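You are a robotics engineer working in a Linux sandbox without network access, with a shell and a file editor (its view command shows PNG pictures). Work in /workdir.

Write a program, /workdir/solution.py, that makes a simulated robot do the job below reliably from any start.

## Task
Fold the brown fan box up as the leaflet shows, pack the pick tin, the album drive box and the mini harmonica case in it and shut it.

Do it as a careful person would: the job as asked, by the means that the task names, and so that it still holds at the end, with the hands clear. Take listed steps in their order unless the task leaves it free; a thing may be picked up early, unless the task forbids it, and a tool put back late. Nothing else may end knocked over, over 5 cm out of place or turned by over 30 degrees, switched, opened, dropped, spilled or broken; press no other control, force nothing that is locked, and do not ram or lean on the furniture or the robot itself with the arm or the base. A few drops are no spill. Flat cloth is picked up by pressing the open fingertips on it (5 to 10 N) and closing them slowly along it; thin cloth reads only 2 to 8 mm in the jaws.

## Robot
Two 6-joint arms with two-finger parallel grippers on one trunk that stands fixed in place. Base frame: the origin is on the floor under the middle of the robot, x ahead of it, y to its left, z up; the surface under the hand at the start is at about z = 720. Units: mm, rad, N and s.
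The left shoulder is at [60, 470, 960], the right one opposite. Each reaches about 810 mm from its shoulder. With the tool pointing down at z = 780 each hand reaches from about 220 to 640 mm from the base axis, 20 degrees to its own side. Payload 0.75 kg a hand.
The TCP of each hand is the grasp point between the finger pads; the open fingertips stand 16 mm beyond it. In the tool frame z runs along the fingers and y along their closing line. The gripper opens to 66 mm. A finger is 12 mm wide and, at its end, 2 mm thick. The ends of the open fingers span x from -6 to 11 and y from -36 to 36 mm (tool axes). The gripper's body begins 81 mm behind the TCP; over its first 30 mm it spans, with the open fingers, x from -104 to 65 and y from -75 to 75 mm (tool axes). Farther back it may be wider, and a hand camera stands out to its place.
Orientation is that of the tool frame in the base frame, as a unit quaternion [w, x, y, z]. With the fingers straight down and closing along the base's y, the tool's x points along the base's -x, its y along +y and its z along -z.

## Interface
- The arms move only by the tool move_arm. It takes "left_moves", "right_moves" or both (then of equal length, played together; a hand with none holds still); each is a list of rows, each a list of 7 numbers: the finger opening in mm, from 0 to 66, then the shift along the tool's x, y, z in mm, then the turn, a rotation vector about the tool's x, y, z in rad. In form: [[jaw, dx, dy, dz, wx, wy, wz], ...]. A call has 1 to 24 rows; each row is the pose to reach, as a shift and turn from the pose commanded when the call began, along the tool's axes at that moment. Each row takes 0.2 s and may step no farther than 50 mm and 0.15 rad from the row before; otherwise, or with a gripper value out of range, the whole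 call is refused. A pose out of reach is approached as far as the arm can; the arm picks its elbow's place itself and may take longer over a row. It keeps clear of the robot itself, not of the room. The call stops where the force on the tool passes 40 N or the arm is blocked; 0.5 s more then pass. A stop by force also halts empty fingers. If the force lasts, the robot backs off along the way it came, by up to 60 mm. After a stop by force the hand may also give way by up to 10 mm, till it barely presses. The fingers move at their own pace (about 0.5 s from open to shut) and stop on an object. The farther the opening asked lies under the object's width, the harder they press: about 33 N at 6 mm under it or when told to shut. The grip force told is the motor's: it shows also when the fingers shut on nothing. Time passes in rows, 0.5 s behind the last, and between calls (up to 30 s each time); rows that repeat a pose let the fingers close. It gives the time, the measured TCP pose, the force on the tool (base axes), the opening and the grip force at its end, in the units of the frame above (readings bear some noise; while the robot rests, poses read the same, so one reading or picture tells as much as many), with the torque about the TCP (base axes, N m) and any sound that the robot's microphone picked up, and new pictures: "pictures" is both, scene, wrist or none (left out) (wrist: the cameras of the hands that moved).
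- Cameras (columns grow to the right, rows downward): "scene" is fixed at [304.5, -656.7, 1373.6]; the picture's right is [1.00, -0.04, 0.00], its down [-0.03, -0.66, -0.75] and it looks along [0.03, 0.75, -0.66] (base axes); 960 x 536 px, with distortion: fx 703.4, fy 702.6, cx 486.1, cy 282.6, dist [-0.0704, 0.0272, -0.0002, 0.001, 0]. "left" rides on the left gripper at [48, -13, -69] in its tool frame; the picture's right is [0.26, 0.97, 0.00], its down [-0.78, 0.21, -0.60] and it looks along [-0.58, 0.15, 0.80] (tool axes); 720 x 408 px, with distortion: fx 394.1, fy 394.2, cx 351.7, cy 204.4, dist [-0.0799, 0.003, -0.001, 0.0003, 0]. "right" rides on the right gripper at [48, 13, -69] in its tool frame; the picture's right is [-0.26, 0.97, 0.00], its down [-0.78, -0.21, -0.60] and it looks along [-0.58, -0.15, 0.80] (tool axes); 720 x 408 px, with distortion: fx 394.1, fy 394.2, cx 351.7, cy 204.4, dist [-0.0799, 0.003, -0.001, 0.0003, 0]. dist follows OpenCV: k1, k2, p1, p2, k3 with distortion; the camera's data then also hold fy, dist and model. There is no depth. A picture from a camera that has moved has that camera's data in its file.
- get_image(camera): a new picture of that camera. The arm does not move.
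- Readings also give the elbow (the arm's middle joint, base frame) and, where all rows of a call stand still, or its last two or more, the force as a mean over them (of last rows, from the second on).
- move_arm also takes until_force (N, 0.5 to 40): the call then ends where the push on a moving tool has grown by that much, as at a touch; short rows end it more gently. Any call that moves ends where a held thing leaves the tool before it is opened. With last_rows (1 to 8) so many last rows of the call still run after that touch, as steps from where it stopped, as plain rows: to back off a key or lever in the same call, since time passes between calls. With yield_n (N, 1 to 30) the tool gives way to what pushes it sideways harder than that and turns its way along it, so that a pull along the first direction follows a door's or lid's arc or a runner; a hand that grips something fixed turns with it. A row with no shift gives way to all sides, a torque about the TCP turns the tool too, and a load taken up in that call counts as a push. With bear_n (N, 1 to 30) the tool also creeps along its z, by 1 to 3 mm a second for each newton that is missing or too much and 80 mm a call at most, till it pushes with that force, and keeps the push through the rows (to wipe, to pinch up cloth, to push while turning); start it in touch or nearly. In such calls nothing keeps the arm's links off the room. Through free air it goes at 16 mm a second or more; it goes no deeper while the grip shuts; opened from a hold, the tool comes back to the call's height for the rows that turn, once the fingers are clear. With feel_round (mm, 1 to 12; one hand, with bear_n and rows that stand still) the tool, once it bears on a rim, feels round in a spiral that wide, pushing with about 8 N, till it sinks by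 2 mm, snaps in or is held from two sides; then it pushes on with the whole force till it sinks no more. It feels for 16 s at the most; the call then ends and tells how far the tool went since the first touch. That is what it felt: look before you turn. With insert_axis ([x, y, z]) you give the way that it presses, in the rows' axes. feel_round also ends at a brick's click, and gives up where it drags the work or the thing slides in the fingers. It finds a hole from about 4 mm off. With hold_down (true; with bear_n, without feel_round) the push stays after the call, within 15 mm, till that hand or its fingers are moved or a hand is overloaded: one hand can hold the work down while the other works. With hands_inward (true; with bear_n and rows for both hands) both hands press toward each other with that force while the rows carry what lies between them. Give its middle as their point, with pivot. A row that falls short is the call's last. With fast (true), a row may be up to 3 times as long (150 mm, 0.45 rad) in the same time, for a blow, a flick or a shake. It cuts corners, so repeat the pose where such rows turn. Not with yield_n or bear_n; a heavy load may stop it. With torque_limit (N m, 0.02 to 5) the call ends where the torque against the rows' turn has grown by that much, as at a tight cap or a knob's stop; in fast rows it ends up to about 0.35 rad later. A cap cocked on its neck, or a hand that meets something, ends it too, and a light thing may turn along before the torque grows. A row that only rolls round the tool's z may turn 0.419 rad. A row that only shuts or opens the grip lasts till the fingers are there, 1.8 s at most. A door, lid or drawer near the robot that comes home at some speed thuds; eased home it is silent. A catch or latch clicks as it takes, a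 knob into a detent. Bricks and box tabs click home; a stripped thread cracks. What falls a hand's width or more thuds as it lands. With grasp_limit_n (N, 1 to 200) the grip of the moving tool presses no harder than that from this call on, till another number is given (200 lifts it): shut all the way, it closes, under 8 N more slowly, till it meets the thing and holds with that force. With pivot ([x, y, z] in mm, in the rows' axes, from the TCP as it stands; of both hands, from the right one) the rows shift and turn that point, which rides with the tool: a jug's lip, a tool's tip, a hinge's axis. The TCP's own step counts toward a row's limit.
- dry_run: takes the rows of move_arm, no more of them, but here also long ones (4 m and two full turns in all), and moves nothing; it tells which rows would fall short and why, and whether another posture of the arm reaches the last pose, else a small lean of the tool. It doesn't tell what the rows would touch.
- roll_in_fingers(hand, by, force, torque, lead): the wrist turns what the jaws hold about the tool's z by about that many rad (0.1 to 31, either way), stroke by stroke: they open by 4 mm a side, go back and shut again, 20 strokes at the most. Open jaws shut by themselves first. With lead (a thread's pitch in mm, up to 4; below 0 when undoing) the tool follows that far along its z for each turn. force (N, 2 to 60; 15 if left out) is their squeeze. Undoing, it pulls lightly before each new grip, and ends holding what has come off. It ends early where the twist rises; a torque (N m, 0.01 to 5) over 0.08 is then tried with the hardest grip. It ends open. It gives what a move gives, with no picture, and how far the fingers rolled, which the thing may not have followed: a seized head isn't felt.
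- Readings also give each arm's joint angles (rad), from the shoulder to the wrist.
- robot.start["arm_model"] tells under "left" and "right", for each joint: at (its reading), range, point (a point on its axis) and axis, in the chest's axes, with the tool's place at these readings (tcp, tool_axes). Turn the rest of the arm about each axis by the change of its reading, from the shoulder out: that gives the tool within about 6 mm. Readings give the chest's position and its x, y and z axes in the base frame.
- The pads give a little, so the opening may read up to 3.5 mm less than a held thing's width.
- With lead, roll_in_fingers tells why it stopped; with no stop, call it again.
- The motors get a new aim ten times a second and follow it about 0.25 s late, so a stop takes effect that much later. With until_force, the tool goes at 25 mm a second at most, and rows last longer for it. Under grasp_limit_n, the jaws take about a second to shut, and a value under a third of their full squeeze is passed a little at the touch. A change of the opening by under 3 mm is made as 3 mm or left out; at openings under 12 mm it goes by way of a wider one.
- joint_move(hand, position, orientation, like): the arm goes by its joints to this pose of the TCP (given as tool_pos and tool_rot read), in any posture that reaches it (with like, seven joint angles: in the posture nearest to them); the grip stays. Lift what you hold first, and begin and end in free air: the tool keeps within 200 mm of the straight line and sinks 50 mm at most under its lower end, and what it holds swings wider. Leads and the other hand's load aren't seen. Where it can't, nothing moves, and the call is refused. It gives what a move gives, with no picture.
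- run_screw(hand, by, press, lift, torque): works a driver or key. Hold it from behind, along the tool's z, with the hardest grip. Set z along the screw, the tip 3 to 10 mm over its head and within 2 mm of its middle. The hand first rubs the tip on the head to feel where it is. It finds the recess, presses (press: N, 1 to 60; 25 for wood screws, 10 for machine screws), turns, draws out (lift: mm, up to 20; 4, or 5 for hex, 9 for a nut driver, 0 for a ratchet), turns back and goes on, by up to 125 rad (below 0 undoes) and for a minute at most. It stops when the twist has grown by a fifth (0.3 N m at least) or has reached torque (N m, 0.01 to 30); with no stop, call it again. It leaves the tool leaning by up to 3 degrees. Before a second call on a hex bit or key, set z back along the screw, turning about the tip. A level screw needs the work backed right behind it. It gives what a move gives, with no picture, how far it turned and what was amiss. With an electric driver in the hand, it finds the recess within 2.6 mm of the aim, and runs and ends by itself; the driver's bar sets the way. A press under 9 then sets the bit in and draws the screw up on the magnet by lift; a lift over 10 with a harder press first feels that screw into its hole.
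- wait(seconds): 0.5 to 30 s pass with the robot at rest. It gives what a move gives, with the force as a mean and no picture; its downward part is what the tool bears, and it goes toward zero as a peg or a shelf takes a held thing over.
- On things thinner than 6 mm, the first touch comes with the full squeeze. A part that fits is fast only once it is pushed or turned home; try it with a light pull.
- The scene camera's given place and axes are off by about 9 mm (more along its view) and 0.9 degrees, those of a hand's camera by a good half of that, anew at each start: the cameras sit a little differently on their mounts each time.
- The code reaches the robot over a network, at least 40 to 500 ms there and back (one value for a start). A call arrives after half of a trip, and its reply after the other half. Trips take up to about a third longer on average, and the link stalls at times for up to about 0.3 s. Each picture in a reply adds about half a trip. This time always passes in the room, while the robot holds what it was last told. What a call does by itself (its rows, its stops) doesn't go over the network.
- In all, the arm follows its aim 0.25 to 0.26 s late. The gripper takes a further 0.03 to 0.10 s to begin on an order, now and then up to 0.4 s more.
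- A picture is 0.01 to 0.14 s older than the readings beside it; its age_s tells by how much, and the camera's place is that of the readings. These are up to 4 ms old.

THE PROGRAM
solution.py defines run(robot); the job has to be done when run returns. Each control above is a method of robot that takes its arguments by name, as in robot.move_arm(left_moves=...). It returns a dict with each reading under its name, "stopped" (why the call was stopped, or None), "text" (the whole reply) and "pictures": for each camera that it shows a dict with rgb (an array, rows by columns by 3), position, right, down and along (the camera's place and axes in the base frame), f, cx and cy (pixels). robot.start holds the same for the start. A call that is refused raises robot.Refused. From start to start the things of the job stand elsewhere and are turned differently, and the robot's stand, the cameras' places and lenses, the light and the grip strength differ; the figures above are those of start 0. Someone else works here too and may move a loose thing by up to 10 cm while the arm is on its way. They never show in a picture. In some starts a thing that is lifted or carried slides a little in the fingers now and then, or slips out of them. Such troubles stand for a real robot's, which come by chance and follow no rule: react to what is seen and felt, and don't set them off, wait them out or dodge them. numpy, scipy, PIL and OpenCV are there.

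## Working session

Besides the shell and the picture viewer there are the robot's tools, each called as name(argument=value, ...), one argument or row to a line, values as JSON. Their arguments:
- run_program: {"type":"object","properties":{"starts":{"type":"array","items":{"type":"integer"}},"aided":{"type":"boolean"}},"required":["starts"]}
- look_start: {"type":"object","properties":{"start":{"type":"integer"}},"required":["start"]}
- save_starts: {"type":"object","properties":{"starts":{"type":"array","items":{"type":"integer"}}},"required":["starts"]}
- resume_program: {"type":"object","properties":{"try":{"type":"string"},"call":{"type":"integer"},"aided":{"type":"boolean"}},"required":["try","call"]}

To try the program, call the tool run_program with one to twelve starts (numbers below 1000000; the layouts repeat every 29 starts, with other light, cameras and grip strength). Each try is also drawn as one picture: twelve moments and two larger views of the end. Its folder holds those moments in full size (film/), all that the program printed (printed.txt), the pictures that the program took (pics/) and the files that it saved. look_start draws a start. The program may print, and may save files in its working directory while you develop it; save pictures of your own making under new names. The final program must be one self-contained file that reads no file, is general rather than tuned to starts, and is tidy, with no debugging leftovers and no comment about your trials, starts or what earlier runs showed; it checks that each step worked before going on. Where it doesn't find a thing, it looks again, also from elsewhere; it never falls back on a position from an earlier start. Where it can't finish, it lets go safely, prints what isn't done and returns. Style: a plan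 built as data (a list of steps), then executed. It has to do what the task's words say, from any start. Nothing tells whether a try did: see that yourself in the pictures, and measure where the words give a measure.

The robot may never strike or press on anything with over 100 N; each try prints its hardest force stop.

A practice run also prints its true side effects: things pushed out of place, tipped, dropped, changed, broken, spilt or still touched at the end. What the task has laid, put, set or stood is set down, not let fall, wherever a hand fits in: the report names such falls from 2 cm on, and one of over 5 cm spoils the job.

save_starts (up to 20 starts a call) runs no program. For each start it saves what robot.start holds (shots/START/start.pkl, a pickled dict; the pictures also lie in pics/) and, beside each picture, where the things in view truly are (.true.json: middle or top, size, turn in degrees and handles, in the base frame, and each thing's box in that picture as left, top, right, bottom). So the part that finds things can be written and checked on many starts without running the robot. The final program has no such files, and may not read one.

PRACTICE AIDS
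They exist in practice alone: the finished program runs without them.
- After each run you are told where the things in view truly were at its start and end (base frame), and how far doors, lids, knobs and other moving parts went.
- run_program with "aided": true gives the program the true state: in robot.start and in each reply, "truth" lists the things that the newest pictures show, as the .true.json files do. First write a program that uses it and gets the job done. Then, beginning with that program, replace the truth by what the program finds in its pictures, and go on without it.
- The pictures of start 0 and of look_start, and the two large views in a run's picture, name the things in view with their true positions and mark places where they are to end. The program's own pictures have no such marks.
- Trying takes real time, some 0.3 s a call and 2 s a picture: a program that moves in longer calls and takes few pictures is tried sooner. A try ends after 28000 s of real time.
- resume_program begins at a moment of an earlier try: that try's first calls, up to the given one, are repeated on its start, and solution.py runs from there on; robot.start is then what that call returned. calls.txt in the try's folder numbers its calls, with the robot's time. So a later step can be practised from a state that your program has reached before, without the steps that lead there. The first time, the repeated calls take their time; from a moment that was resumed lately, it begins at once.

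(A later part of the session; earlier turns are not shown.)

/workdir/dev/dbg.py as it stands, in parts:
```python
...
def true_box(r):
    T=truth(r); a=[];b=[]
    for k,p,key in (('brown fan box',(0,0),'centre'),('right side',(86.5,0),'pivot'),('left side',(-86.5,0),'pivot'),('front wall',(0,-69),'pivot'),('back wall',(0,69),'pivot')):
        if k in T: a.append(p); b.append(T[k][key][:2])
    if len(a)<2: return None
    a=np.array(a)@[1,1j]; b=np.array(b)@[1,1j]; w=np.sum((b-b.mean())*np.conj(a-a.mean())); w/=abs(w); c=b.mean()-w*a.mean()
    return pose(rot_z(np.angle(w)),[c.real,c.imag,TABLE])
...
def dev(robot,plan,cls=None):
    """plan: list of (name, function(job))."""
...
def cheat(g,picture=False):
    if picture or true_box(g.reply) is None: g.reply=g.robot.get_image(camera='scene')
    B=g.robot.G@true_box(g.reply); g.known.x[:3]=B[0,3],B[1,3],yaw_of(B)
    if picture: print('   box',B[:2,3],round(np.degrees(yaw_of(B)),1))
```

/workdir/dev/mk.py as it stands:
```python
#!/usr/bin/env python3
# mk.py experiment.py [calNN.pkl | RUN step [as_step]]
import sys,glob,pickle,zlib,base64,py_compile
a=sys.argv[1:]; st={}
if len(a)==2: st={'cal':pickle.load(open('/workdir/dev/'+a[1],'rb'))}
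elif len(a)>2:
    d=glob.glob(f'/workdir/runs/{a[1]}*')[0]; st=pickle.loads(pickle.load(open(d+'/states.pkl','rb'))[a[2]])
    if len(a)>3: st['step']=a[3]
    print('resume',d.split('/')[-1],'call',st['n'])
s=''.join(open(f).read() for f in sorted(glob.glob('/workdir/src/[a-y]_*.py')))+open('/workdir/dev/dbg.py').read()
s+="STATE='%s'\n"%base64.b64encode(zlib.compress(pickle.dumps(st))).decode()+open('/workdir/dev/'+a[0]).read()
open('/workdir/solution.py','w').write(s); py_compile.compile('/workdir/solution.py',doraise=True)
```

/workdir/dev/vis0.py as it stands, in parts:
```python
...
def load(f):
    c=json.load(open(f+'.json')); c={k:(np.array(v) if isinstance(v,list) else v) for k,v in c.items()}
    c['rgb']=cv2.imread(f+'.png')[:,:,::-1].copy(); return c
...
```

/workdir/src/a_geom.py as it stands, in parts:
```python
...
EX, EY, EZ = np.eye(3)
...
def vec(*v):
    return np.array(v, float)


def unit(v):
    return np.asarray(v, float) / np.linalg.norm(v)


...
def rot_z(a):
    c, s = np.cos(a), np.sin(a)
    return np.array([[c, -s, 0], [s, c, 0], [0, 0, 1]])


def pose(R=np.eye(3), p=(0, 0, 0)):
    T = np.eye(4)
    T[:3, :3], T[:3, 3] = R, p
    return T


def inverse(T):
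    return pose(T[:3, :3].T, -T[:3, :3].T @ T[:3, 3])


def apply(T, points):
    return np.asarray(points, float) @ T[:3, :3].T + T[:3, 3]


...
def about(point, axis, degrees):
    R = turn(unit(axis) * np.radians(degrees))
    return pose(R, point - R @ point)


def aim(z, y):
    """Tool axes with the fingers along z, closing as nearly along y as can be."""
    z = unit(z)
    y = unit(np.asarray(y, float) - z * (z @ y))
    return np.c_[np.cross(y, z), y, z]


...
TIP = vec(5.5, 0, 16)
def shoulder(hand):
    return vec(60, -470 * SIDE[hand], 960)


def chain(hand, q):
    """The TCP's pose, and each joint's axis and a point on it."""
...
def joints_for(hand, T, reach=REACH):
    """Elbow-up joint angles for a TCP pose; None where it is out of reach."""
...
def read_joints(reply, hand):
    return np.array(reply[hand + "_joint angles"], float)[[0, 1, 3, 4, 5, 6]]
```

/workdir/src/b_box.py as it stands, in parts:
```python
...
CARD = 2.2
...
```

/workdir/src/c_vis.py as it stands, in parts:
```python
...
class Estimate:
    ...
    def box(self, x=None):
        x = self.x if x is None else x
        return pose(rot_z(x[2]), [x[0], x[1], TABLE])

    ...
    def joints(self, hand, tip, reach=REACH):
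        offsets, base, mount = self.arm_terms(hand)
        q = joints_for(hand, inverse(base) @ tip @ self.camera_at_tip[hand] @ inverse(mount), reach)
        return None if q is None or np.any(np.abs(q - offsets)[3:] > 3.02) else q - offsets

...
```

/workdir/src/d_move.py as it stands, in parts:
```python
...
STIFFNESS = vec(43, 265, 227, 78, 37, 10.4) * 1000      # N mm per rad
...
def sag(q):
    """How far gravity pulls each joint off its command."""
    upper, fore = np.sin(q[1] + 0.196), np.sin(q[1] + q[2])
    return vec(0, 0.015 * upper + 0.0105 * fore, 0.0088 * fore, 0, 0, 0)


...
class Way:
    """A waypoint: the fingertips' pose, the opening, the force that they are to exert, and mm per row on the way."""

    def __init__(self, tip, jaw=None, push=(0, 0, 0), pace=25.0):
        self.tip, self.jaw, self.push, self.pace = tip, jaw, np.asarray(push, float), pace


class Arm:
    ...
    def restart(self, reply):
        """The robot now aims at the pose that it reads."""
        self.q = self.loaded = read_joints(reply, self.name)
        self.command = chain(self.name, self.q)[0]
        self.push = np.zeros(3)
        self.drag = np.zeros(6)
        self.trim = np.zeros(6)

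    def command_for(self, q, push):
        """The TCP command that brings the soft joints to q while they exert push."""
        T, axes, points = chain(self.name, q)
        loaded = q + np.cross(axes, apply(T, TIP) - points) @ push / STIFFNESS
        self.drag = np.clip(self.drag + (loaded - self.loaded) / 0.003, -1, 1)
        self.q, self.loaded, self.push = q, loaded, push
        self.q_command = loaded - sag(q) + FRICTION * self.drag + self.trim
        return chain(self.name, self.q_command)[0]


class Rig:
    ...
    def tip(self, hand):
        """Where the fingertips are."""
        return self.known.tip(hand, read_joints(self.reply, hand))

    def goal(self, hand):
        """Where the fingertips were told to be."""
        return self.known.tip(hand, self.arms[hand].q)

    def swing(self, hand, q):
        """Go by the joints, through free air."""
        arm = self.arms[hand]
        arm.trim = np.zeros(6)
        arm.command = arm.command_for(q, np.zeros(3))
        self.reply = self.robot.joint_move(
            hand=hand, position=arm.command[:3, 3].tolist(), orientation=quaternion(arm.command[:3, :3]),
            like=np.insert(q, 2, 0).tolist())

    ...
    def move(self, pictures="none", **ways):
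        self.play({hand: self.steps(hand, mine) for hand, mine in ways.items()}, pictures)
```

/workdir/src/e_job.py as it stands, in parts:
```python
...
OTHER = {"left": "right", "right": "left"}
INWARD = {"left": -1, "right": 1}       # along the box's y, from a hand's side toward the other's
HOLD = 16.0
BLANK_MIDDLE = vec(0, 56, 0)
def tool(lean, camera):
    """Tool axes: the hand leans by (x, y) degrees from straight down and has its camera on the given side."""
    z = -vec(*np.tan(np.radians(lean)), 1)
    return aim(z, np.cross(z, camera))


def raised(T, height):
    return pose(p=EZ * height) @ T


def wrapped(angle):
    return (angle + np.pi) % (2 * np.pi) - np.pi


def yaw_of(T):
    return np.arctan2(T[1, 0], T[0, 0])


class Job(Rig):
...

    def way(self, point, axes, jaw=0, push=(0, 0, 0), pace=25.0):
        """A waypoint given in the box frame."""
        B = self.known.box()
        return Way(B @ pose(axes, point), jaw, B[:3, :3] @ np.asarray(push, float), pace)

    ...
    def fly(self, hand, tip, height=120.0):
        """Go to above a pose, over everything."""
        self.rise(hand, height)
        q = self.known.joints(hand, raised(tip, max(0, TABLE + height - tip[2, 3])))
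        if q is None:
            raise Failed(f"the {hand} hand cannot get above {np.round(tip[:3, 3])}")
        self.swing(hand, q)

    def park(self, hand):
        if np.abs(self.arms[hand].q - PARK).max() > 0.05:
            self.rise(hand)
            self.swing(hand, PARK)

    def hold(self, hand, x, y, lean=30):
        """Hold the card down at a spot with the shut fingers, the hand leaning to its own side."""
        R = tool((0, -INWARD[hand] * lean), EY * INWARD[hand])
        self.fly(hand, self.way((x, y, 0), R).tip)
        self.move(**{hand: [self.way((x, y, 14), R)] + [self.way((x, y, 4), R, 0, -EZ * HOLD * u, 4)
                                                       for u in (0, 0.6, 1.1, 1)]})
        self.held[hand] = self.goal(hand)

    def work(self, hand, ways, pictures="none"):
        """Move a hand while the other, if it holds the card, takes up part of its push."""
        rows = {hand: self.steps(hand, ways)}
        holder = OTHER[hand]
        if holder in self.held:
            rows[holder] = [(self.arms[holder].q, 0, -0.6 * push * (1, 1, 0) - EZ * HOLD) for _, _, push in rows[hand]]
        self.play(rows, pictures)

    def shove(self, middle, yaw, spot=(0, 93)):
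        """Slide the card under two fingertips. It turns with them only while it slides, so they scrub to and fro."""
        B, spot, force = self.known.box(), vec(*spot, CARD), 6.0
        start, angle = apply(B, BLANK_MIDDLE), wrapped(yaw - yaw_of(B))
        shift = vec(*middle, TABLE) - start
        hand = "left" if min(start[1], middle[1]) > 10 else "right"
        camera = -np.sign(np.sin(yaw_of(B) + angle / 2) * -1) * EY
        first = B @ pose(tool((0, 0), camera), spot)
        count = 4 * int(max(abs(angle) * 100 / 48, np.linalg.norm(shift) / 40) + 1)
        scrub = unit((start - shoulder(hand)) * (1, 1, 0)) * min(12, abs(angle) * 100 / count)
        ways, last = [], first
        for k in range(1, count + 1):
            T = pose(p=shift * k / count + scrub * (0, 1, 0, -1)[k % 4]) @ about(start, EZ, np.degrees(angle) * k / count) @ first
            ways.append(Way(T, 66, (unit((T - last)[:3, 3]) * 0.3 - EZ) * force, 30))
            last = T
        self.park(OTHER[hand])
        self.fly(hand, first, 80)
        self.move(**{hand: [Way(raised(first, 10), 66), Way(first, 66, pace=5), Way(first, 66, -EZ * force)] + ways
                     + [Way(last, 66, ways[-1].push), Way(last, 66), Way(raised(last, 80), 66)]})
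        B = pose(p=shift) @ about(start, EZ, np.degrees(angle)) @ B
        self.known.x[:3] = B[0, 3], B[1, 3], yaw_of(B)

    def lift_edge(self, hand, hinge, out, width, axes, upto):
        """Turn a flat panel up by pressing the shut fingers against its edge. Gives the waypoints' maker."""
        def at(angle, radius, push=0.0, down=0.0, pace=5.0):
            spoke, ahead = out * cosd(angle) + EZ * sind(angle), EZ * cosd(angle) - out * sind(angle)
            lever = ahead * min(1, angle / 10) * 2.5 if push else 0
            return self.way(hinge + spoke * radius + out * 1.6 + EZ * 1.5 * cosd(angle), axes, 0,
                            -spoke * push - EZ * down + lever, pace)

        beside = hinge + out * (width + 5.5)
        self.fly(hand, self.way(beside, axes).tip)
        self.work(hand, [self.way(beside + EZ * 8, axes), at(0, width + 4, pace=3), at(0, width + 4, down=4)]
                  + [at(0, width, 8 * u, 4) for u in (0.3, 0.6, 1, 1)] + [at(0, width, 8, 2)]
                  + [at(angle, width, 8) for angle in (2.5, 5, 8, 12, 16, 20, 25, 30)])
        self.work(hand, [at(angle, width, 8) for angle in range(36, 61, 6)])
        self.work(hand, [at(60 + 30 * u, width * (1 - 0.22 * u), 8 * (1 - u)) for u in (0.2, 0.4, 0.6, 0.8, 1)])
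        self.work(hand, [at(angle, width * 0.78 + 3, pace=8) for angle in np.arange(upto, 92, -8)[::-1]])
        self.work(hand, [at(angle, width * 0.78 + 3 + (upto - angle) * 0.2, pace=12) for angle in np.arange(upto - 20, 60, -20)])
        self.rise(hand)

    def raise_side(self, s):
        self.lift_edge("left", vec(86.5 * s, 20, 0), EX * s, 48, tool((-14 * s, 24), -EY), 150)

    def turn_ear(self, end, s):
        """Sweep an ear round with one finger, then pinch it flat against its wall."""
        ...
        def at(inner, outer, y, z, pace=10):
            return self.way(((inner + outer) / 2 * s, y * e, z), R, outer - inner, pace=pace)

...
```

```bash
cd /workdir; grep -E "^(left|right)" runs/013_start12/printed.txt | cut -c1-150; cat > dev/f2.py <<'E'
def trial(g,spot,ydir,jaw,f,strokes,ff=0.3,pace=8):
    h='left'; B=g.known.box(); T=B@pose(aim(-EZ,ydir),vec(*spot,CARD))
    q=g.known.joints(h,raised(T,60))
    if q is None or abs(q[5])>1.57: T=T@pose(rot_z(np.pi))
    g.robot.quiet=True
    g.fly(h,T,60); g.move(left=[Way(raised(T,10),jaw),Way(T,jaw,pace=5),Way(T,jaw,-EZ*f)])
    rad=unit((T[:3,3]-shoulder(h))*(1,1,0)); tan=np.cross(EZ,rad); out=[]
    for dr,dt,deg in strokes:
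        B0=true_box(g.reply); t0=g.tip(h); d=rad*dr+tan*dt
        T=pose(p=d)@about(T[:3,3],EZ,deg)@T; push=(unit(d)*ff-EZ)*f
        so=sys.stdout; sys.stdout=open('/dev/null','w')
        g.move(left=[Way(g.goal(h),jaw,push),Way(T,jaw,push,pace)]); sys.stdout=so
        B1=true_box(g.reply); t1=g.tip(h); moved=apply(B1@inverse(B0),t0[:3,3])-t0[:3,3]; fm=(t1-t0)[:3,3]
        out.append(f"[cmd {dr},{dt},{deg} tip {fm@rad:.0f},{fm@tan:.0f},{np.degrees(wrapped(yaw_of(t1)-yaw_of(t0))):.0f} card {moved@rad:.0f},{moved@tan:.0f},{np.degrees(wrapped(yaw_of(B1)-yaw_of(B0))):.0f} Fz {g.reply['left_ft_force'][2]:.0f} z {t1[2,3]-720:.1f}]")
    g.move(left=[Way(T,jaw),Way(raised(T,60),jaw)]); cheat(g)
    print(spot,f,*out,sep='\n   ')
import sys
def run(robot):
    dev(robot,[('look',lambda g:(g.park('right'),cheat(g,1))),
      ('a',lambda g:trial(g,(0,0),EX,66,12,[(-40,0,0),(-30,0,0),(0,-30,0),(0,30,0),(30,0,-10),(-30,0,-10)])),
      ('b',lambda g:trial(g,(0,93),EX,66,12,[(-30,0,-10),(30,0,-10),(0,30,10),(0,-30,10)])),
      ('c',lambda g:trial(g,(-110,0),EY,66,12,[(-30,0,15),(30,0,15),(0,30,-15),(0,-30,-15)])),
      ('d',lambda g:trial(g,(-111,-92),vec(-.5,1,0),50,8,[(0,0,15),(-20,0,-15),(20,0,-15),(0,0,15)])),
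    ])
E
dev/mk.py f2.py cal12.pkl
```

```text
left cam-y lean0 left hand would fall short: row 11, 12, 13, 14, 15, 16, 17 (row 11: the arm would meet the robot's body; short by 7.0 mm and 0.0 rad;
left cam-y 14,24 left hand would fall short: row 13, 14, 15, 16, 17 (row 13: the arm would meet the robot's body; short by 4.0 mm and 0.0 rad; no clea
left cam-x left hand would fall short: row 13, 14, 15, 16, 17 (row 13: the arm would meet the robot's body; short by 9.0 mm and 0.0 rad; no clear post
left cam+x left hand would fall short: row 9, 10, 11, 12, 13, 14, 15, 16, 17 (row 9: the arm would meet the robot's body; short by 11.0 mm and 0.0 rad
right cam-y lean0 right hand would fall short: row 12, 13, 14, 15, 16, 17 (row 12: the arm would meet the robot's body; short by 10.0 mm and 0.0 rad; 
right cam-y 14,24 right hand would fall short: row 13, 14, 15, 16, 17 (row 13: the arm would meet the robot's body; short by 4.0 mm and 0.0 rad; no cl
right cam-x right hand would fall short: row 13, 14, 15, 16, 17 (row 13: the arm would meet the robot's body; short by 8.0 mm and 0.0 rad; no clear po
right cam+x right hand would fall short: row 8, 9, 10, 11, 12, 13, 14, 15, 16, 17 (row 8: the arm would meet the robot's body; short by 4.0 mm and 0.0
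```

run_program(
  starts=[12],
  aided=true,
)

```text
start 12: the program ran to its end; ended at 18 s after 11 calls; force stops 0; side effects: none; picture: runs/014_start12/film.png
truly, at the start (base frame, mm): brown fan box middle [422.0, 25.0, 721.0], turned -159.0 degrees; pick tin middle [321.0, -351.0, 732.0], turned -93.0 degrees; brown fan box inside top [422.0, 24.0, 723.0], turned -159.0 degrees; album drive box middle [395.0, -350.0, 733.0], turned -89.0 degrees; mini harmonica case middle [465.0, -349.0, 734.0], turned -85.0 degrees; merchandise tray middle [393.0, -350.0, 725.0], turned -89.0 degrees; folded tour t-shirt middle [431.0, -541.0, 772.0], turned -90.0 degrees; folded tour t-shirt middle [427.0, -539.0, 751.0], turned -89.0 degrees; folded tour t-shirt middle [427.0, -545.0, 730.0], turned -91.0 degrees; brown fan box right side middle [318.0, -15.0, 721.0], turned to 0.0 degrees (shut 90.0, open 0.0); brown fan box right front ear middle [284.0, 74.0, 721.0], turned to -0.0 degrees (shut 90.0, open 0.0); brown fan box right lid wing middle [395.0, -183.0, 721.0], turned to 0.0 degrees (shut 90.0, open 0.0); brown fan box right back ear middle [352.0, -101.0, 721.0], turned to 0.0 degrees (shut 90.0, open 0.0); brown fan box front wall middle [388.0, 112.0, 721.0], turned to -0.0 degrees (shut 90.0, open 0.0); brown fan box wall top middle [378.0, 138.0, 721.0], turned to -0.0 degrees (shut 90.0, open 0.0); brown fan box back wall middle [455.0, -62.0, 721.0], turned to -0.0 degrees (shut 90.0, open 0.0)
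truly, at the end (base frame, mm): brown fan box middle [395.0, 91.0, 721.0], turned -160.0 degrees; pick tin middle [321.0, -351.0, 732.0], turned -93.0 degrees; brown fan box inside top [395.0, 89.0, 723.0], turned -160.0 degrees; album drive box middle [395.0, -350.0, 733.0], turned -89.0 degrees; mini harmonica case middle [465.0, -349.0, 734.0], turned -85.0 degrees; brown fan box back wall middle [426.0, 3.0, 722.0], turned to 0.0 degrees (shut 90.0, open 0.0); brown fan box right side middle [290.0, 54.0, 722.0], turned to 0.3 degrees (shut 90.0, open 0.0); brown fan box front wall middle [363.0, 179.0, 722.0], turned to 0.1 degrees (shut 90.0, open 0.0); brown fan box right back ear middle [322.0, -33.0, 722.0], turned to 0.3 degrees (shut 90.0, open 0.0); brown fan box left side middle [499.0, 128.0, 722.0], turned to 0.3 degrees (shut 90.0, open 0.0); brown fan box wall top middle [354.0, 205.0, 722.0], turned to 0.0 degrees (shut 90.0, open 0.0); brown fan box right front ear middle [259.0, 143.0, 722.0], turned to 0.2 degrees (shut 90.0, open 0.0); brown fan box left back ear middle [530.0, 41.0, 722.0], turned to 0.3 degrees (shut 90.0, open 0.0); brown fan box inner wall middle [345.0, 230.0, 722.0], turned to 0.0 degrees (shut 90.0, open 0.0); brown fan box left front ear middle [467.0, 218.0, 722.0], turned to 0.3 degrees (shut 90.0, open 0.0); brown fan box lid middle [456.0, -80.0, 722.0], turned to -0.0 degrees (shut 90.0, open 0.0)
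truly, parts that move: brown fan box right side turns from 90 (shut) to 0 (open) degrees: 0 at the start, 0 to 0.3 on the way, 0.3 at the end; brown fan box right front ear turns from 90 (shut) to 0 (open) degrees: -0 at the start, -0 to 0.2 on the way, 0.2 at the end; brown fan box right lid wing turns from 90 (shut) to 0 (open) degrees: 0 at the start, 0 to 0 on the way, 0 at the end; brown fan box right back ear turns from 90 (shut) to 0 (open) degrees: 0 at the start, 0 to 0.3 on the way, 0.3 at the end; brown fan box front wall turns from 90 (shut) to 0 (open) degrees: -0 at the start, -0 to 0.1 on the way, 0.1 at the end; brown fan box wall top turns from 90 (shut) to 0 (open) degrees: -0 at the start, -0 to -0 on the way, 0 at the end; brown fan box back wall turns from 90 (shut) to 0 (open) degrees: -0 at the start, -0 to -0 on the way, 0 at the end; brown fan box inner wall turns from 90 (shut) to 0 (open) degrees: 0 at the start, 0 to 0 on the way, 0 at the end
== look @ 0
   box [422.3  25.6] -158.8
== a @ 2
11 l [ 22 -65  64] e[0 1 1] F[-2  4 -4] w66 |  box[  2 -71] -2 
(0, 0)
   12
   [cmd -40,0,0 tip -45,-0,-1 card -43,-1,1 Fz 7 z 1.5]
   [cmd -30,0,0 tip -31,-1,-0 card -29,-1,1 Fz 6 z 1.7]
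   [cmd 0,-30,0 tip 4,-45,-0 card 1,-8,1 Fz 6 z 2.2]
   [cmd 0,30,0 tip 2,59,2 card 1,37,-1 Fz 2 z 1.6]
   [cmd 30,0,-10 tip 33,-8,-8 card 31,-1,-3 Fz 14 z 0.9]
   [cmd -30,0,-10 tip -37,-2,-12 card -31,-6,-0 Fz 6 z 1.8]
== b @ 11
ast):
  File "solution.py", line 744, in dev
    snap(name); print('==',name,'@',tap.n); f(g)
                                            ~^^^
  File "solution.py", line 774, in <lambda>
    ('b',lambda g:trial(g,(0,93),EX,66,12,[(-30,0,-10),(30,0,-10),(0,30,10),(0,-30,10)])),
                  ~~~~~^^^^^^^^^^^^^^^^^^^^^^^^^^^^^^^^^^^^^^^^^^^^^^^^^^^^^^^^^^^^^^^^^
  File "solution.py", line 759, in trial
    g.fly(h,T,60); g.move(left=[Way(raised(T,10),jaw),Way(T,jaw,pace=5),Way(T,jaw,-EZ*f)])
    ~~~~~^^^^^^^^
  File "solution.py", line 603, in fly
    raise Failed(f"the {hand} hand cannot get above {np.round(tip[:3, 3])}")
<run_path>.Failed: the left hand cannot get above [426.   4. 722.]

{}
```

```bash
cd /workdir; cat > dev/idn.py <<'E'
import pickle,glob,sys
for f in 'a_geom b_box c_vis d_move'.split(): exec(open(f'/workdir/src/{f}.py').read())
np.set_printoptions(precision=1,suppress=True,linewidth=200)
rows=[]
for run in sys.argv[1:]:
    for e in pickle.load(open(glob.glob(f'/workdir/runs/{run}*')[0]+'/log.pkl','rb')):
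        for h in e['hs']:
            if e['name']!='move_arm': continue
            r=e['r']; a=e['arms'][h]; q=read_joints(r,h); T,ax,pt=chain(h,q)
            tau=np.cross(ax,T[:3,3]-pt)@r[h+'_ft_force']/1000+ax@r[h+'_moment']
            qc=joints_for(h,a['command'],700)
            d=(q-qc-sag(q))*1000
            print(e['n'],h[0],'tau',np.round(tau,2),'d',d,'ratio',np.round(tau/d*1000),'drag',a['drag'][:3],'push',a['push'])
E
python3 dev/idn.py 014 013
```

```text
4 l tau [  0.8 -11.1  -6.8   0.   -1.4   0.1] d [  1.3 -43.5 -14.7  -0.9  -2.3  -0.7] ratio [575. 256. 464. -17. 592. -64.] drag [-1.  1.  1.] push [  0.   0. -12.]
5 l tau [ 0.  -6.4 -5.9 -0.2 -2.3 -0.1] d [  2.1 -14.1 -19.1  -3.8  -4.2 -14.4] ratio [ 16. 454. 307.  53. 536.  10.] drag [-1. -1.  1.] push [ -2.3   2.8 -12. ]
6 l tau [-0.  -5.1 -5.1 -0.2 -2.  -0.1] d [  2.7 -13.6 -17.1   0.3  -1.9 -17.5] ratio [  -2.  374.  301. -610. 1043.    7.] drag [-1. -1.  1.] push [ -2.3   2.8 -12. ]
7 l tau [-0.7 -1.2  2.  -0.3  1.8  0.1] d [-14.1 -19.    0.6  -2.3   1.8   0.7] ratio [  49.   66. 3274.  144. 1026.   74.] drag [ 1.  -0.4 -1. ] push [ -2.8  -2.3 -12. ]
8 l tau [ 0.8 -1.4 -1.3  0.2 -0.5  0. ] d [ 20.5  -6.4 -13.7   6.1   6.1  -6.2] ratio [ 36. 221.  97.  41. -81.  -3.] drag [-1.  -1.   0.1] push [  2.8   2.3 -12. ]
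9 l tau [-1.2 -5.2  0.6 -0.6  2.3  0.3] d [ -8.8 -33.7  -0.4  -5.5   8.2  35.9] ratio [  139.   153. -1374.   100.   287.     8.] drag [ 1.  1. -1.] push [  2.3  -2.8 -12. ]
10 l tau [-0.6 -5.2 -5.1 -0.4 -2.  -0.1] d [ -6.3 -13.  -18.9  -1.8  -3.   -2.6] ratio [ 97. 403. 269. 219. 658.  18.] drag [ 1. -1.  1.] push [ -2.3   2.8 -12. ]
11 l tau [-0.4  1.4 -0.4 -0.1 -1.   0. ] d [ 0.  14.2  3.1 -1.5 -0.3  3.5] ratio [-27044.     95.   -144.     51.   3443.     10.] drag [ 1. -1. -1.] push [0. 0. 0.]
6 l tau [-0.1  1.6  0.4  0.1 -0.5  0. ] d [-1.3 13.9 10.3 -3.9 -8.7  1.4] ratio [ 55. 115.  39. -12.  59.   6.] drag [ 1. -1. -1.] push [0. 0. 0.]
12 r tau [-0.2  2.3  0.9 -0.  -0.4 -0. ] d [-1.6 18.5  6.1  1.  -2.7 -2.3] ratio [144. 125. 149. -37. 133.   0.] drag [ 0.9 -1.  -1. ] push [0. 0. 0.]
15 r tau [-0.1  2.4  1.3 -0.1 -0.1 -0. ] d [ 1.8 16.3  8.   0.7 -5.4 -1. ] ratio [-80. 147. 161. -74.  14.  11.] drag [-1. -1. -1.] push [0. 0. 0.]
18 r tau [ 0.2  2.4  1.6 -0.   0.2 -0. ] d [ 3.2 11.2  8.   0.2 -3.4  0.1] ratio [  63.  215.  194.  -19.  -69. -497.] drag [-1. -1. -1.] push [0. 0. 0.]
19 r tau [ 0.6  2.2  1.3  0.2  0.1 -0. ] d [ 1.6 18.5  4.2  2.2  0.1 -3.8] ratio [389. 119. 302.  88. 675.   1.] drag [-1. -1. -1.] push [0. 0. 0.]
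22 r tau [-0.7 -4.5 -5.3 -0.5 -2.9 -0.1] d [-15.7  -0.5 -16.4  -6.5   2.2  -1.6] ratio [   44.  9546.   321.    69. -1291.    32.] drag [-1. -1. -1.] push [0. 0. 0.]
23 r tau [-0.4  2.   0.4 -0.2 -0.7  0. ] d [ 0.  15.7  9.2 -3.6 -7.7 -1.4] ratio [-16903.    130.     43.     44.     89.    -12.] drag [-1. -1. -1.] push [0. 0. 0.]
```

```bash
cd /workdir; python3 - <<'E'
s=open('src/d_move.py').read()
s=s.replace('''    """A waypoint: the fingertips' pose, the opening, the force that they are to exert, and mm per row on the way."""

    def __init__(self, tip, jaw=None, push=(0, 0, 0), pace=25.0):
        self.tip, self.jaw, self.push, self.pace = tip, jaw, np.asarray(push, float), pace
''','''    """A waypoint: the fingertips' pose, the opening, the force that they are to exert, the least force
    with which they are to press on the table besides, and mm per row on the way."""

    def __init__(self, tip, jaw=None, push=(0, 0, 0), pace=25.0, press=0.0):
        self.tip, self.jaw, self.push, self.pace = tip, jaw, np.r_[push, press].astype(float), pace
''')
s=s.replace("self.push = np.zeros(3)","self.push = np.zeros(4)").replace("arm.command_for(q, np.zeros(3))","arm.command_for(q, np.zeros(4))")
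s=s.replace('''        loaded = q + np.cross(axes, apply(T, TIP) - points) @ push / STIFFNESS
        self.drag = np.clip(self.drag + (loaded - self.loaded) / 0.003, -1, 1)
''','''        loaded = q + np.cross(axes, apply(T, TIP) - points) @ (push[:3] - EZ * push[3]) / STIFFNESS
        self.drag = np.clip(self.drag + (loaded - self.loaded) / 0.003, -1, 1)
        if push[3] > 0.5:
            self.drag[1:3] = 1, 0
''')
open('src/d_move.py','w').write(s)
s=open('src/e_job.py').read()
s=s.replace("HOLD = 16.0","HOLD = 14.0")
s=s.replace("def way(self, point, axes, jaw=0, push=(0, 0, 0), pace=25.0):","def way(self, point, axes, jaw=0, push=(0, 0, 0), pace=25.0, press=0.0):").replace("np.asarray(push, float), pace)","np.asarray(push, float), pace, press)")
s=s.replace('''[self.way((x, y, 4), R, 0, -EZ * HOLD * u, 4)
                                                       for u in (0, 0.6, 1.1, 1)]})''','''[self.way((x, y, 4), R, pace=4, press=HOLD * u)
                                                       for u in (0, 0.6, 1)]})''')
s=s.replace("-0.6 * push * (1, 1, 0) - EZ * HOLD)","vec(*(-0.6 * push[:2]), 0, HOLD))")
a=s.index("    def shove("); b=s.index("    def lift_edge")
s=s[:a]+'''    def shove(self, shift, hand="left"):
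        """Slide the card under the shut fingers."""
        B = self.known.box()
        R = tool(unit(shoulder(hand)[:2] - B[:2, 3]) * 20, -EX)
        first = pose(R, B[:3, 3] + EZ * 3.5)
        last, pull = pose(p=(*shift, 0)) @ first, unit((*shift, 0)) * 4
        self.park(OTHER[hand])
        self.fly(hand, first, 80)
        self.move(**{hand: [Way(raised(first, 10), 0), Way(first, 0, pace=5), Way(first, 0, press=6),
                            Way(first, 0, pull, press=6), Way(last, 0, pull, 10, press=6), Way(last, 0, press=6),
                            Way(last, 0), Way(raised(last, 80), 0)]})
        self.known.x[:2] += shift

'''+s[b:]
s=s.replace("-spoke * push - EZ * down + lever, pace)","-spoke * push + lever, pace, down)")
s=s.replace('''    def raise_side(self, s):
        self.lift_edge("left", vec(86.5 * s, 20, 0), EX * s, 48, tool((-14 * s, 24), -EY), 150)''','''    def raise_side(self, s, hand="left"):
        e = -INWARD[hand]
        self.lift_edge(hand, vec(86.5 * s, 22 * e, 0), EX * s, 48, tool((-14 * s, 24 * e), -EY * e), 150)''')
s=s.replace("at(0, width + 4, down=4)]","at(0, width + 4, down=3)]").replace("at(0, width, 8 * u, 4) for","at(0, width, 8 * u, 3) for").replace("[at(0, width, 8, 2)]","[at(0, width, 8, 1)]")
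open('src/e_job.py','w').write(s)
E
cat > dev/f3.py <<'E'
def place(g,x,y):
    g.shove(vec(x,y)-g.known.box()[:2,3]); cheat(g,1)
def run(robot):
    dev(robot,[('look',lambda g:cheat(g,1)),
      ('place',lambda g:place(g,392,35)),
      ('hold',lambda g:g.hold('right',0,-35)),
      ('s+',lambda g:(cheat(g),g.raise_side(1))),
      ('s-',lambda g:(cheat(g),g.raise_side(-1))),
      ('be-',lambda g:(cheat(g),g.turn_ear('back',-1))),
      ('be+',lambda g:(cheat(g),g.turn_ear('back',1),cheat(g,1))),
    ])
E
dev/mk.py f3.py cal17.pkl
```

```text
(no output)
```

run_program(
  starts=[17],
  aided=true,
)

```text
start 17: the program ran to its end; ended at 10 s after 6 calls; force stops 0; side effects: none; picture: runs/015_start17/film.png
truly, at the start (base frame, mm): brown fan box middle [441.0, 89.0, 722.0], turned 8.0 degrees; pick tin middle [438.0, -224.0, 732.0], turned 85.0 degrees; brown fan box inside top [441.0, 90.0, 723.0], turned 8.0 degrees; album drive box middle [364.0, -223.0, 733.0], turned 89.0 degrees; mini harmonica case middle [294.0, -222.0, 734.0], turned 94.0 degrees; folded tour t-shirt middle [431.0, -441.0, 772.0], turned -90.0 degrees; folded tour t-shirt middle [427.0, -439.0, 751.0], turned -89.0 degrees; merchandise tray middle [366.0, -223.0, 725.0], turned 89.0 degrees; folded tour t-shirt middle [427.0, -445.0, 730.0], turned -91.0 degrees; brown fan box left side middle [332.0, 72.0, 722.0], turned to 0.0 degrees (shut 90.0, open 0.0); brown fan box left front ear middle [346.0, -21.0, 722.0], turned to -0.0 degrees (shut 90.0, open 0.0); brown fan box left back ear middle [318.0, 164.0, 721.0], turned to 0.0 degrees (shut 90.0, open 0.0); brown fan box front wall middle [455.0, -4.0, 722.0], turned to -0.0 degrees (shut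 90.0, open 0.0); brown fan box wall top middle [459.0, -31.0, 722.0], turned to -0.0 degrees (shut 90.0, open 0.0); brown fan box inner wall middle [463.0, -57.0, 722.0], turned to 0.0 degrees (shut 90.0, open 0.0); brown fan box back wall middle [428.0, 181.0, 722.0], turned to 0.2 degrees (shut 90.0, open 0.0)
truly, at the end (base frame, mm): brown fan box middle [395.0, 41.0, 721.0], turned 6.0 degrees; pick tin middle [438.0, -224.0, 732.0], turned 85.0 degrees; brown fan box inside top [395.0, 42.0, 723.0], turned 6.0 degrees; album drive box middle [364.0, -223.0, 733.0], turned 89.0 degrees; mini harmonica case middle [294.0, -222.0, 734.0], turned 94.0 degrees; brown fan box back wall middle [386.0, 133.0, 722.0], turned to 0.0 degrees (shut 90.0, open 0.0); brown fan box front wall middle [405.0, -52.0, 722.0], turned to 0.1 degrees (shut 90.0, open 0.0); brown fan box left side middle [285.0, 30.0, 722.0], turned to 0.3 degrees (shut 90.0, open 0.0); brown fan box right side middle [506.0, 52.0, 722.0], turned to 0.2 degrees (shut 90.0, open 0.0); brown fan box wall top middle [407.0, -79.0, 722.0], turned to 0.0 degrees (shut 90.0, open 0.0); brown fan box left back ear middle [276.0, 122.0, 722.0], turned to 0.2 degrees (shut 90.0, open 0.0); brown fan box left front ear middle [295.0, -65.0, 722.0], turned to 0.2 degrees (shut 90.0, open 0.0); brown fan box right back ear middle [496.0, 144.0, 722.0], turned to 0.3 degrees (shut 90.0, open 0.0); brown fan box inner wall middle [410.0, -106.0, 722.0], turned to 0.0 degrees (shut 90.0, open 0.0); brown fan box right front ear middle [515.0, -43.0, 722.0], turned to 0.1 degrees (shut 90.0, open 0.0); brown fan box lid middle [378.0, 221.0, 722.0], turned to -0.0 degrees (shut 90.0, open 0.0)
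truly, parts that move: brown fan box left side turns from 90 (shut) to 0 (open) degrees: 0 at the start, 0 to 0.3 on the way, 0.3 at the end; brown fan box left front ear turns from 90 (shut) to 0 (open) degrees: -0 at the start, -0 to 0.2 on the way, 0.2 at the end; brown fan box left back ear turns from 90 (shut) to 0 (open) degrees: 0 at the start, 0 to 0.2 on the way, 0.2 at the end; brown fan box front wall turns from 90 (shut) to 0 (open) degrees: -0 at the start, -0 to 0.1 on the way, 0.1 at the end; brown fan box wall top turns from 90 (shut) to 0 (open) degrees: -0 at the start, -0 to -0 on the way, 0 at the end; brown fan box inner wall turns from 90 (shut) to 0 (open) degrees: 0 at the start, 0 to 0 on the way, 0 at the end; brown fan box back wall turns from 90 (shut) to 0 (open) degrees: 0.2 at the start, 0 to 0.2 on the way, 0 at the end; brown fan box right side turns from 90 (shut) to 0 (open) degrees: 0 at the start, 0 to 0.2 on the way, 0.2 at the end
== look @ 0
   box [442.1  85.2] 8.0
== place @ 1
4 l [-58 -42  83] e[-1  0 -1] F[ 1 -3 -4] w0 |  box[-52 -41] -3 
   box [396.1  37.4] 5.2
== hold @ 5
on.py", line 498, in swing
    self.reply = self.robot.joint_move(
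                 ~~~~~~~~~~~~~~~~~~~~~^
        hand=hand, position=arm.command[:3, 3].tolist(), orientation=quaternion(arm.command[:3, :3]),
        ^^^^^^^^^^^^^^^^^^^^^^^^^^^^^^^^^^^^^^^^^^^^^^^^^^^^^^^^^^^^^^^^^^^^^^^^^^^^^^^^^^^^^^^^^^^^^
        like=np.insert(q, 2, 0).tolist())
        ^^^^^^^^^^^^^^^^^^^^^^^^^^^^^^^^^
  File "solution.py", line 707, in f
    r=getattr(s.r,name)(**k)
           ~~~~~~~~~~~~^^
Refused: it found no way there; nothing moved

{}
```

```bash
cd /workdir; ls; wc -l src/* dev/*.py; cat src/a_geom.py src/b_box.py
```

```text
__pycache__
dev
pics
runs
shots
solution.py
src
start0
  136 src/a_geom.py
   77 src/b_box.py
  211 src/c_vis.py
  127 src/d_move.py
  132 src/e_job.py
   14 dev/an1.py
   18 dev/an2.py
   23 dev/an3.py
   36 dev/cal1.py
   15 dev/cal2.py
   64 dev/dbg.py
   16 dev/e1.py
   25 dev/e2.py
   42 dev/e3.py
   21 dev/e4.py
   20 dev/e5.py
   27 dev/e6.py
   25 dev/e7.py
   46 dev/e8.py
   45 dev/e9.py
   18 dev/f1.py
   24 dev/f2.py
   11 dev/f3.py
   21 dev/fing.py
   28 dev/fing2.py
   58 dev/fit0.py
   13 dev/idn.py
   20 dev/kin.py
   24 dev/lay.py
   57 dev/lib0.py
   12 dev/mk.py
   10 dev/mont.py
   11 dev/templ.py
   14 dev/top.py
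   18 dev/vis0.py
 1459 total
import cv2
import numpy as np
from scipy.spatial.transform import Rotation

HANDS = ("left", "right")
SIDE = {"left": -1, "right": 1}
TABLE = 720.0
EX, EY, EZ = np.eye(3)


class Failed(Exception):
    """A step could not be done."""


# ---------------------------------------------------------------- geometry

def vec(*v):
    return np.array(v, float)


def unit(v):
    return np.asarray(v, float) / np.linalg.norm(v)


def sind(a):
    return np.sin(np.radians(a))


def cosd(a):
    return np.cos(np.radians(a))


def turn(rotvec):
    return cv2.Rodrigues(np.asarray(rotvec, float))[0]


def turn_of(R):
    return Rotation.from_matrix(R).as_rotvec()


def rot_y(a):
    c, s = np.cos(a), np.sin(a)
    return np.array([[c, 0, s], [0, 1, 0], [-s, 0, c]])


def rot_z(a):
    c, s = np.cos(a), np.sin(a)
    return np.array([[c, -s, 0], [s, c, 0], [0, 0, 1]])


def pose(R=np.eye(3), p=(0, 0, 0)):
    T = np.eye(4)
    T[:3, :3], T[:3, 3] = R, p
    return T


def inverse(T):
    return pose(T[:3, :3].T, -T[:3, :3].T @ T[:3, 3])


def apply(T, points):
    return np.asarray(points, float) @ T[:3, :3].T + T[:3, 3]


def nudge(x):
    """The pose for a small turn x[:3] and shift x[3:]."""
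    return pose(turn(x[:3]), x[3:6])


def about(point, axis, degrees):
    R = turn(unit(axis) * np.radians(degrees))
    return pose(R, point - R @ point)


def aim(z, y):
    """Tool axes with the fingers along z, closing as nearly along y as can be."""
    z = unit(z)
    y = unit(np.asarray(y, float) - z * (z @ y))
    return np.c_[np.cross(y, z), y, z]


def between(A, B, u):
    R = A[:3, :3] @ turn(turn_of(A[:3, :3].T @ B[:3, :3]) * u)
    return pose(R, A[:3, 3] + (B[:3, 3] - A[:3, 3]) * u)


# -------------------------------------------------------------- kinematics

UPPER_ARM = vec(59.55, 0, 300)
FOREARM = 300.0
HAND = 199.7
REACH = 597.0
Q_LOW = vec(-3.0, -1.78, 0.06, -3.0, -1.8, -3.0)
Q_HIGH = vec(3.0, 1.2, 3.08, 3.0, 2.16, 3.0)
TIP = vec(5.5, 0, 16)


def shoulder(hand):
    return vec(60, -470 * SIDE[hand], 960)


def chain(hand, q):
    """The TCP's pose, and each joint's axis and a point on it."""
    s, S = SIDE[hand], shoulder(hand)
    R1 = rot_z(s * q[0])
    R2 = R1 @ rot_y(q[1])
    R3 = R2 @ rot_y(q[2])
    R4 = R3 @ rot_z(s * q[3])
    R = R4 @ rot_y(q[4]) @ rot_z(s * q[5])
    E = S + R2 @ UPPER_ARM
    W = E + R3[:, 2] * FOREARM
    axes = np.array([s * EZ, R1[:, 1], R1[:, 1], s * R3[:, 2], R4[:, 1], s * R[:, 2]])
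    return pose(R, W + R[:, 2] * HAND), axes, np.array([S, S, E, W, W, W])


def joints_for(hand, T, reach=REACH):
    """Elbow-up joint angles for a TCP pose; None where it is out of reach."""
    s = SIDE[hand]
    d = T[:3, 3] - T[:3, 2] * HAND - shoulder(hand)
    far, upper = np.linalg.norm(d), np.linalg.norm(UPPER_ARM)
    if not 170 < far < reach:
        return None
    heading, slope = np.arctan2(d[1], d[0]), np.arccos(d[2] / far)
    a = np.arccos((upper ** 2 + far ** 2 - FOREARM ** 2) / (2 * upper * far))
    b = np.arccos((FOREARM ** 2 + far ** 2 - upper ** 2) / (2 * FOREARM * far))
    q2 = slope - a - np.arctan2(UPPER_ARM[0], UPPER_ARM[2])
    M = (rot_z(heading) @ rot_y(slope + b)).T @ T[:3, :3]
    q = vec(s * heading, q2, slope + b - q2, s * np.arctan2(M[1, 2], M[0, 2]),
            np.arccos(np.clip(M[2, 2], -1, 1)), s * np.arctan2(M[2, 1], -M[2, 0]))
    return q if np.all(q > Q_LOW) and np.all(q < Q_HIGH) else None


def read_joints(reply, hand):
    return np.array(reply[hand + "_joint angles"], float)[[0, 1, 3, 4, 5, 6]]


# ----------------------------------------------------------------- the box
# Box frame: origin on the table under the middle of the floor, x to the box's right,
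# y toward the lid, z up. Panels are given as they lie in the flat blank.

CARD = 2.2


def mirrored(half):
    return half + [(-x, y) for x, y in half[::-1]]


def panel_table():
    """name: (parent, point on the crease, the crease's axis, outline)."""
    table = {
        "floor": (None, None, None, mirrored([(86.5, -69), (86.5, 69)])),
        "front": ("floor", (0, -69), -EX, mirrored([(87.2, -117), (87.2, -69)])),
        "top": ("front", (0, -117), -EX, mirrored([(83.4, -124), (83.4, -117)])),
        "inner": ("top", (0, -124), -EX, mirrored(
            [(29.5, -168.5), (31, -171.3), (63, -171.3), (64.3, -168.5), (81.2, -168.5), (83.4, -124)])),
        "back": ("floor", (0, 69), EX, mirrored([(86, 69), (86, 117)])),
        "lid": ("back", (0, 117), EX, mirrored([(82, 117), (82, 122.3), (83, 239.1), (83, 245.4)])),
        "flap": ("lid", (0, 245.4), EX, mirrored([(77.4, 245.4), (66, 285)])),
    }
    pairs = {
        "side": ("floor", (86.5, 0), -EY, [(86.5, -65.7), (134.5, -65.7), (134.5, 65.7), (86.5, 65.7)]),
        "front ear": ("side", (0, -65.7), -EX,
                      [(89.4, -124.3), (123.1, -124.3), (133, -104.3), (133, -65.7), (89.4, -65.7)]),
        "back ear": ("side", (0, 65.7), EX, [(89.4, 65.7), (133, 65.7), (133, 100.5), (123, 120), (89.4, 120)]),
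        "wing": ("lid", (82, 0), -EY, [(82, 122.3), (90, 124.3), (98, 129.7), (106, 138.6), (114, 150.6),
                                       (122.5, 166.3), (122.5, 223.1), (83, 239.1)]),
    }
    for s, mark in ((1, "+"), (-1, "-")):
        for name, (parent, (x, y), axis, outline) in pairs.items():
            table[name + mark] = (parent + mark if parent in pairs else parent, (s * x, y),
                                  axis * (1, s, 1), [(s * x, y) for x, y in outline[::s]])
    return table


PANELS = panel_table()
CREASES = [name for name in PANELS if name != "floor"]
SLOTS = [[(x, -64.2), (x, -60), (x + 37, -60), (x + 37, -64.2)] for x in (-65.6, 28.6)]


def panel_poses(angles):
    """Where each panel is in the box frame, for crease angles in degrees."""
    poses = {"floor": np.eye(4)}
    for name in CREASES:
        parent, point, axis, _ = PANELS[name]
        poses[name] = poses[parent] @ about(vec(*point, CARD / 2), axis, angles.get(name, 0.0))
    return poses


def edge_samples(step=3.0):
    """Points along the panels' outlines: panel, place, outward normal, and whether the edge is a cut one."""
    polygons = {name: np.array(p[3], np.float32) for name, p in PANELS.items()}
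    out = []
    for name, outline in [(n, p[3]) for n, p in PANELS.items()] + [("floor", slot) for slot in SLOTS]:
        corners = np.array(outline, float)
        for a, b in zip(corners, np.roll(corners, -1, 0)):
            length = np.linalg.norm(b - a)
            if length < 4.1:
                continue
            d = (b - a) / length
            normal, count = vec(d[1], -d[0]), max(1, int((length - 3) / step))
            for u in 1.5 + (length - 3) * (np.arange(count) + 0.5) / count:
                beyond = tuple(a + d * u + normal * 0.8)
                cut = all(cv2.pointPolygonTest(poly, beyond, False) < 0
                          for other, poly in polygons.items() if other != name)
                out.append((list(PANELS).index(name), *(a + d * u), *normal, cut))
    out = np.array(out)
    flat = np.zeros((len(out), 1))
    return out[:, 0].astype(int), np.c_[out[:, 1:3], flat], np.c_[out[:, 3:5], flat], out[:, 5] > 0


EDGE_PANEL, EDGE_POINT, EDGE_NORMAL, EDGE_CUT = edge_samples()
```

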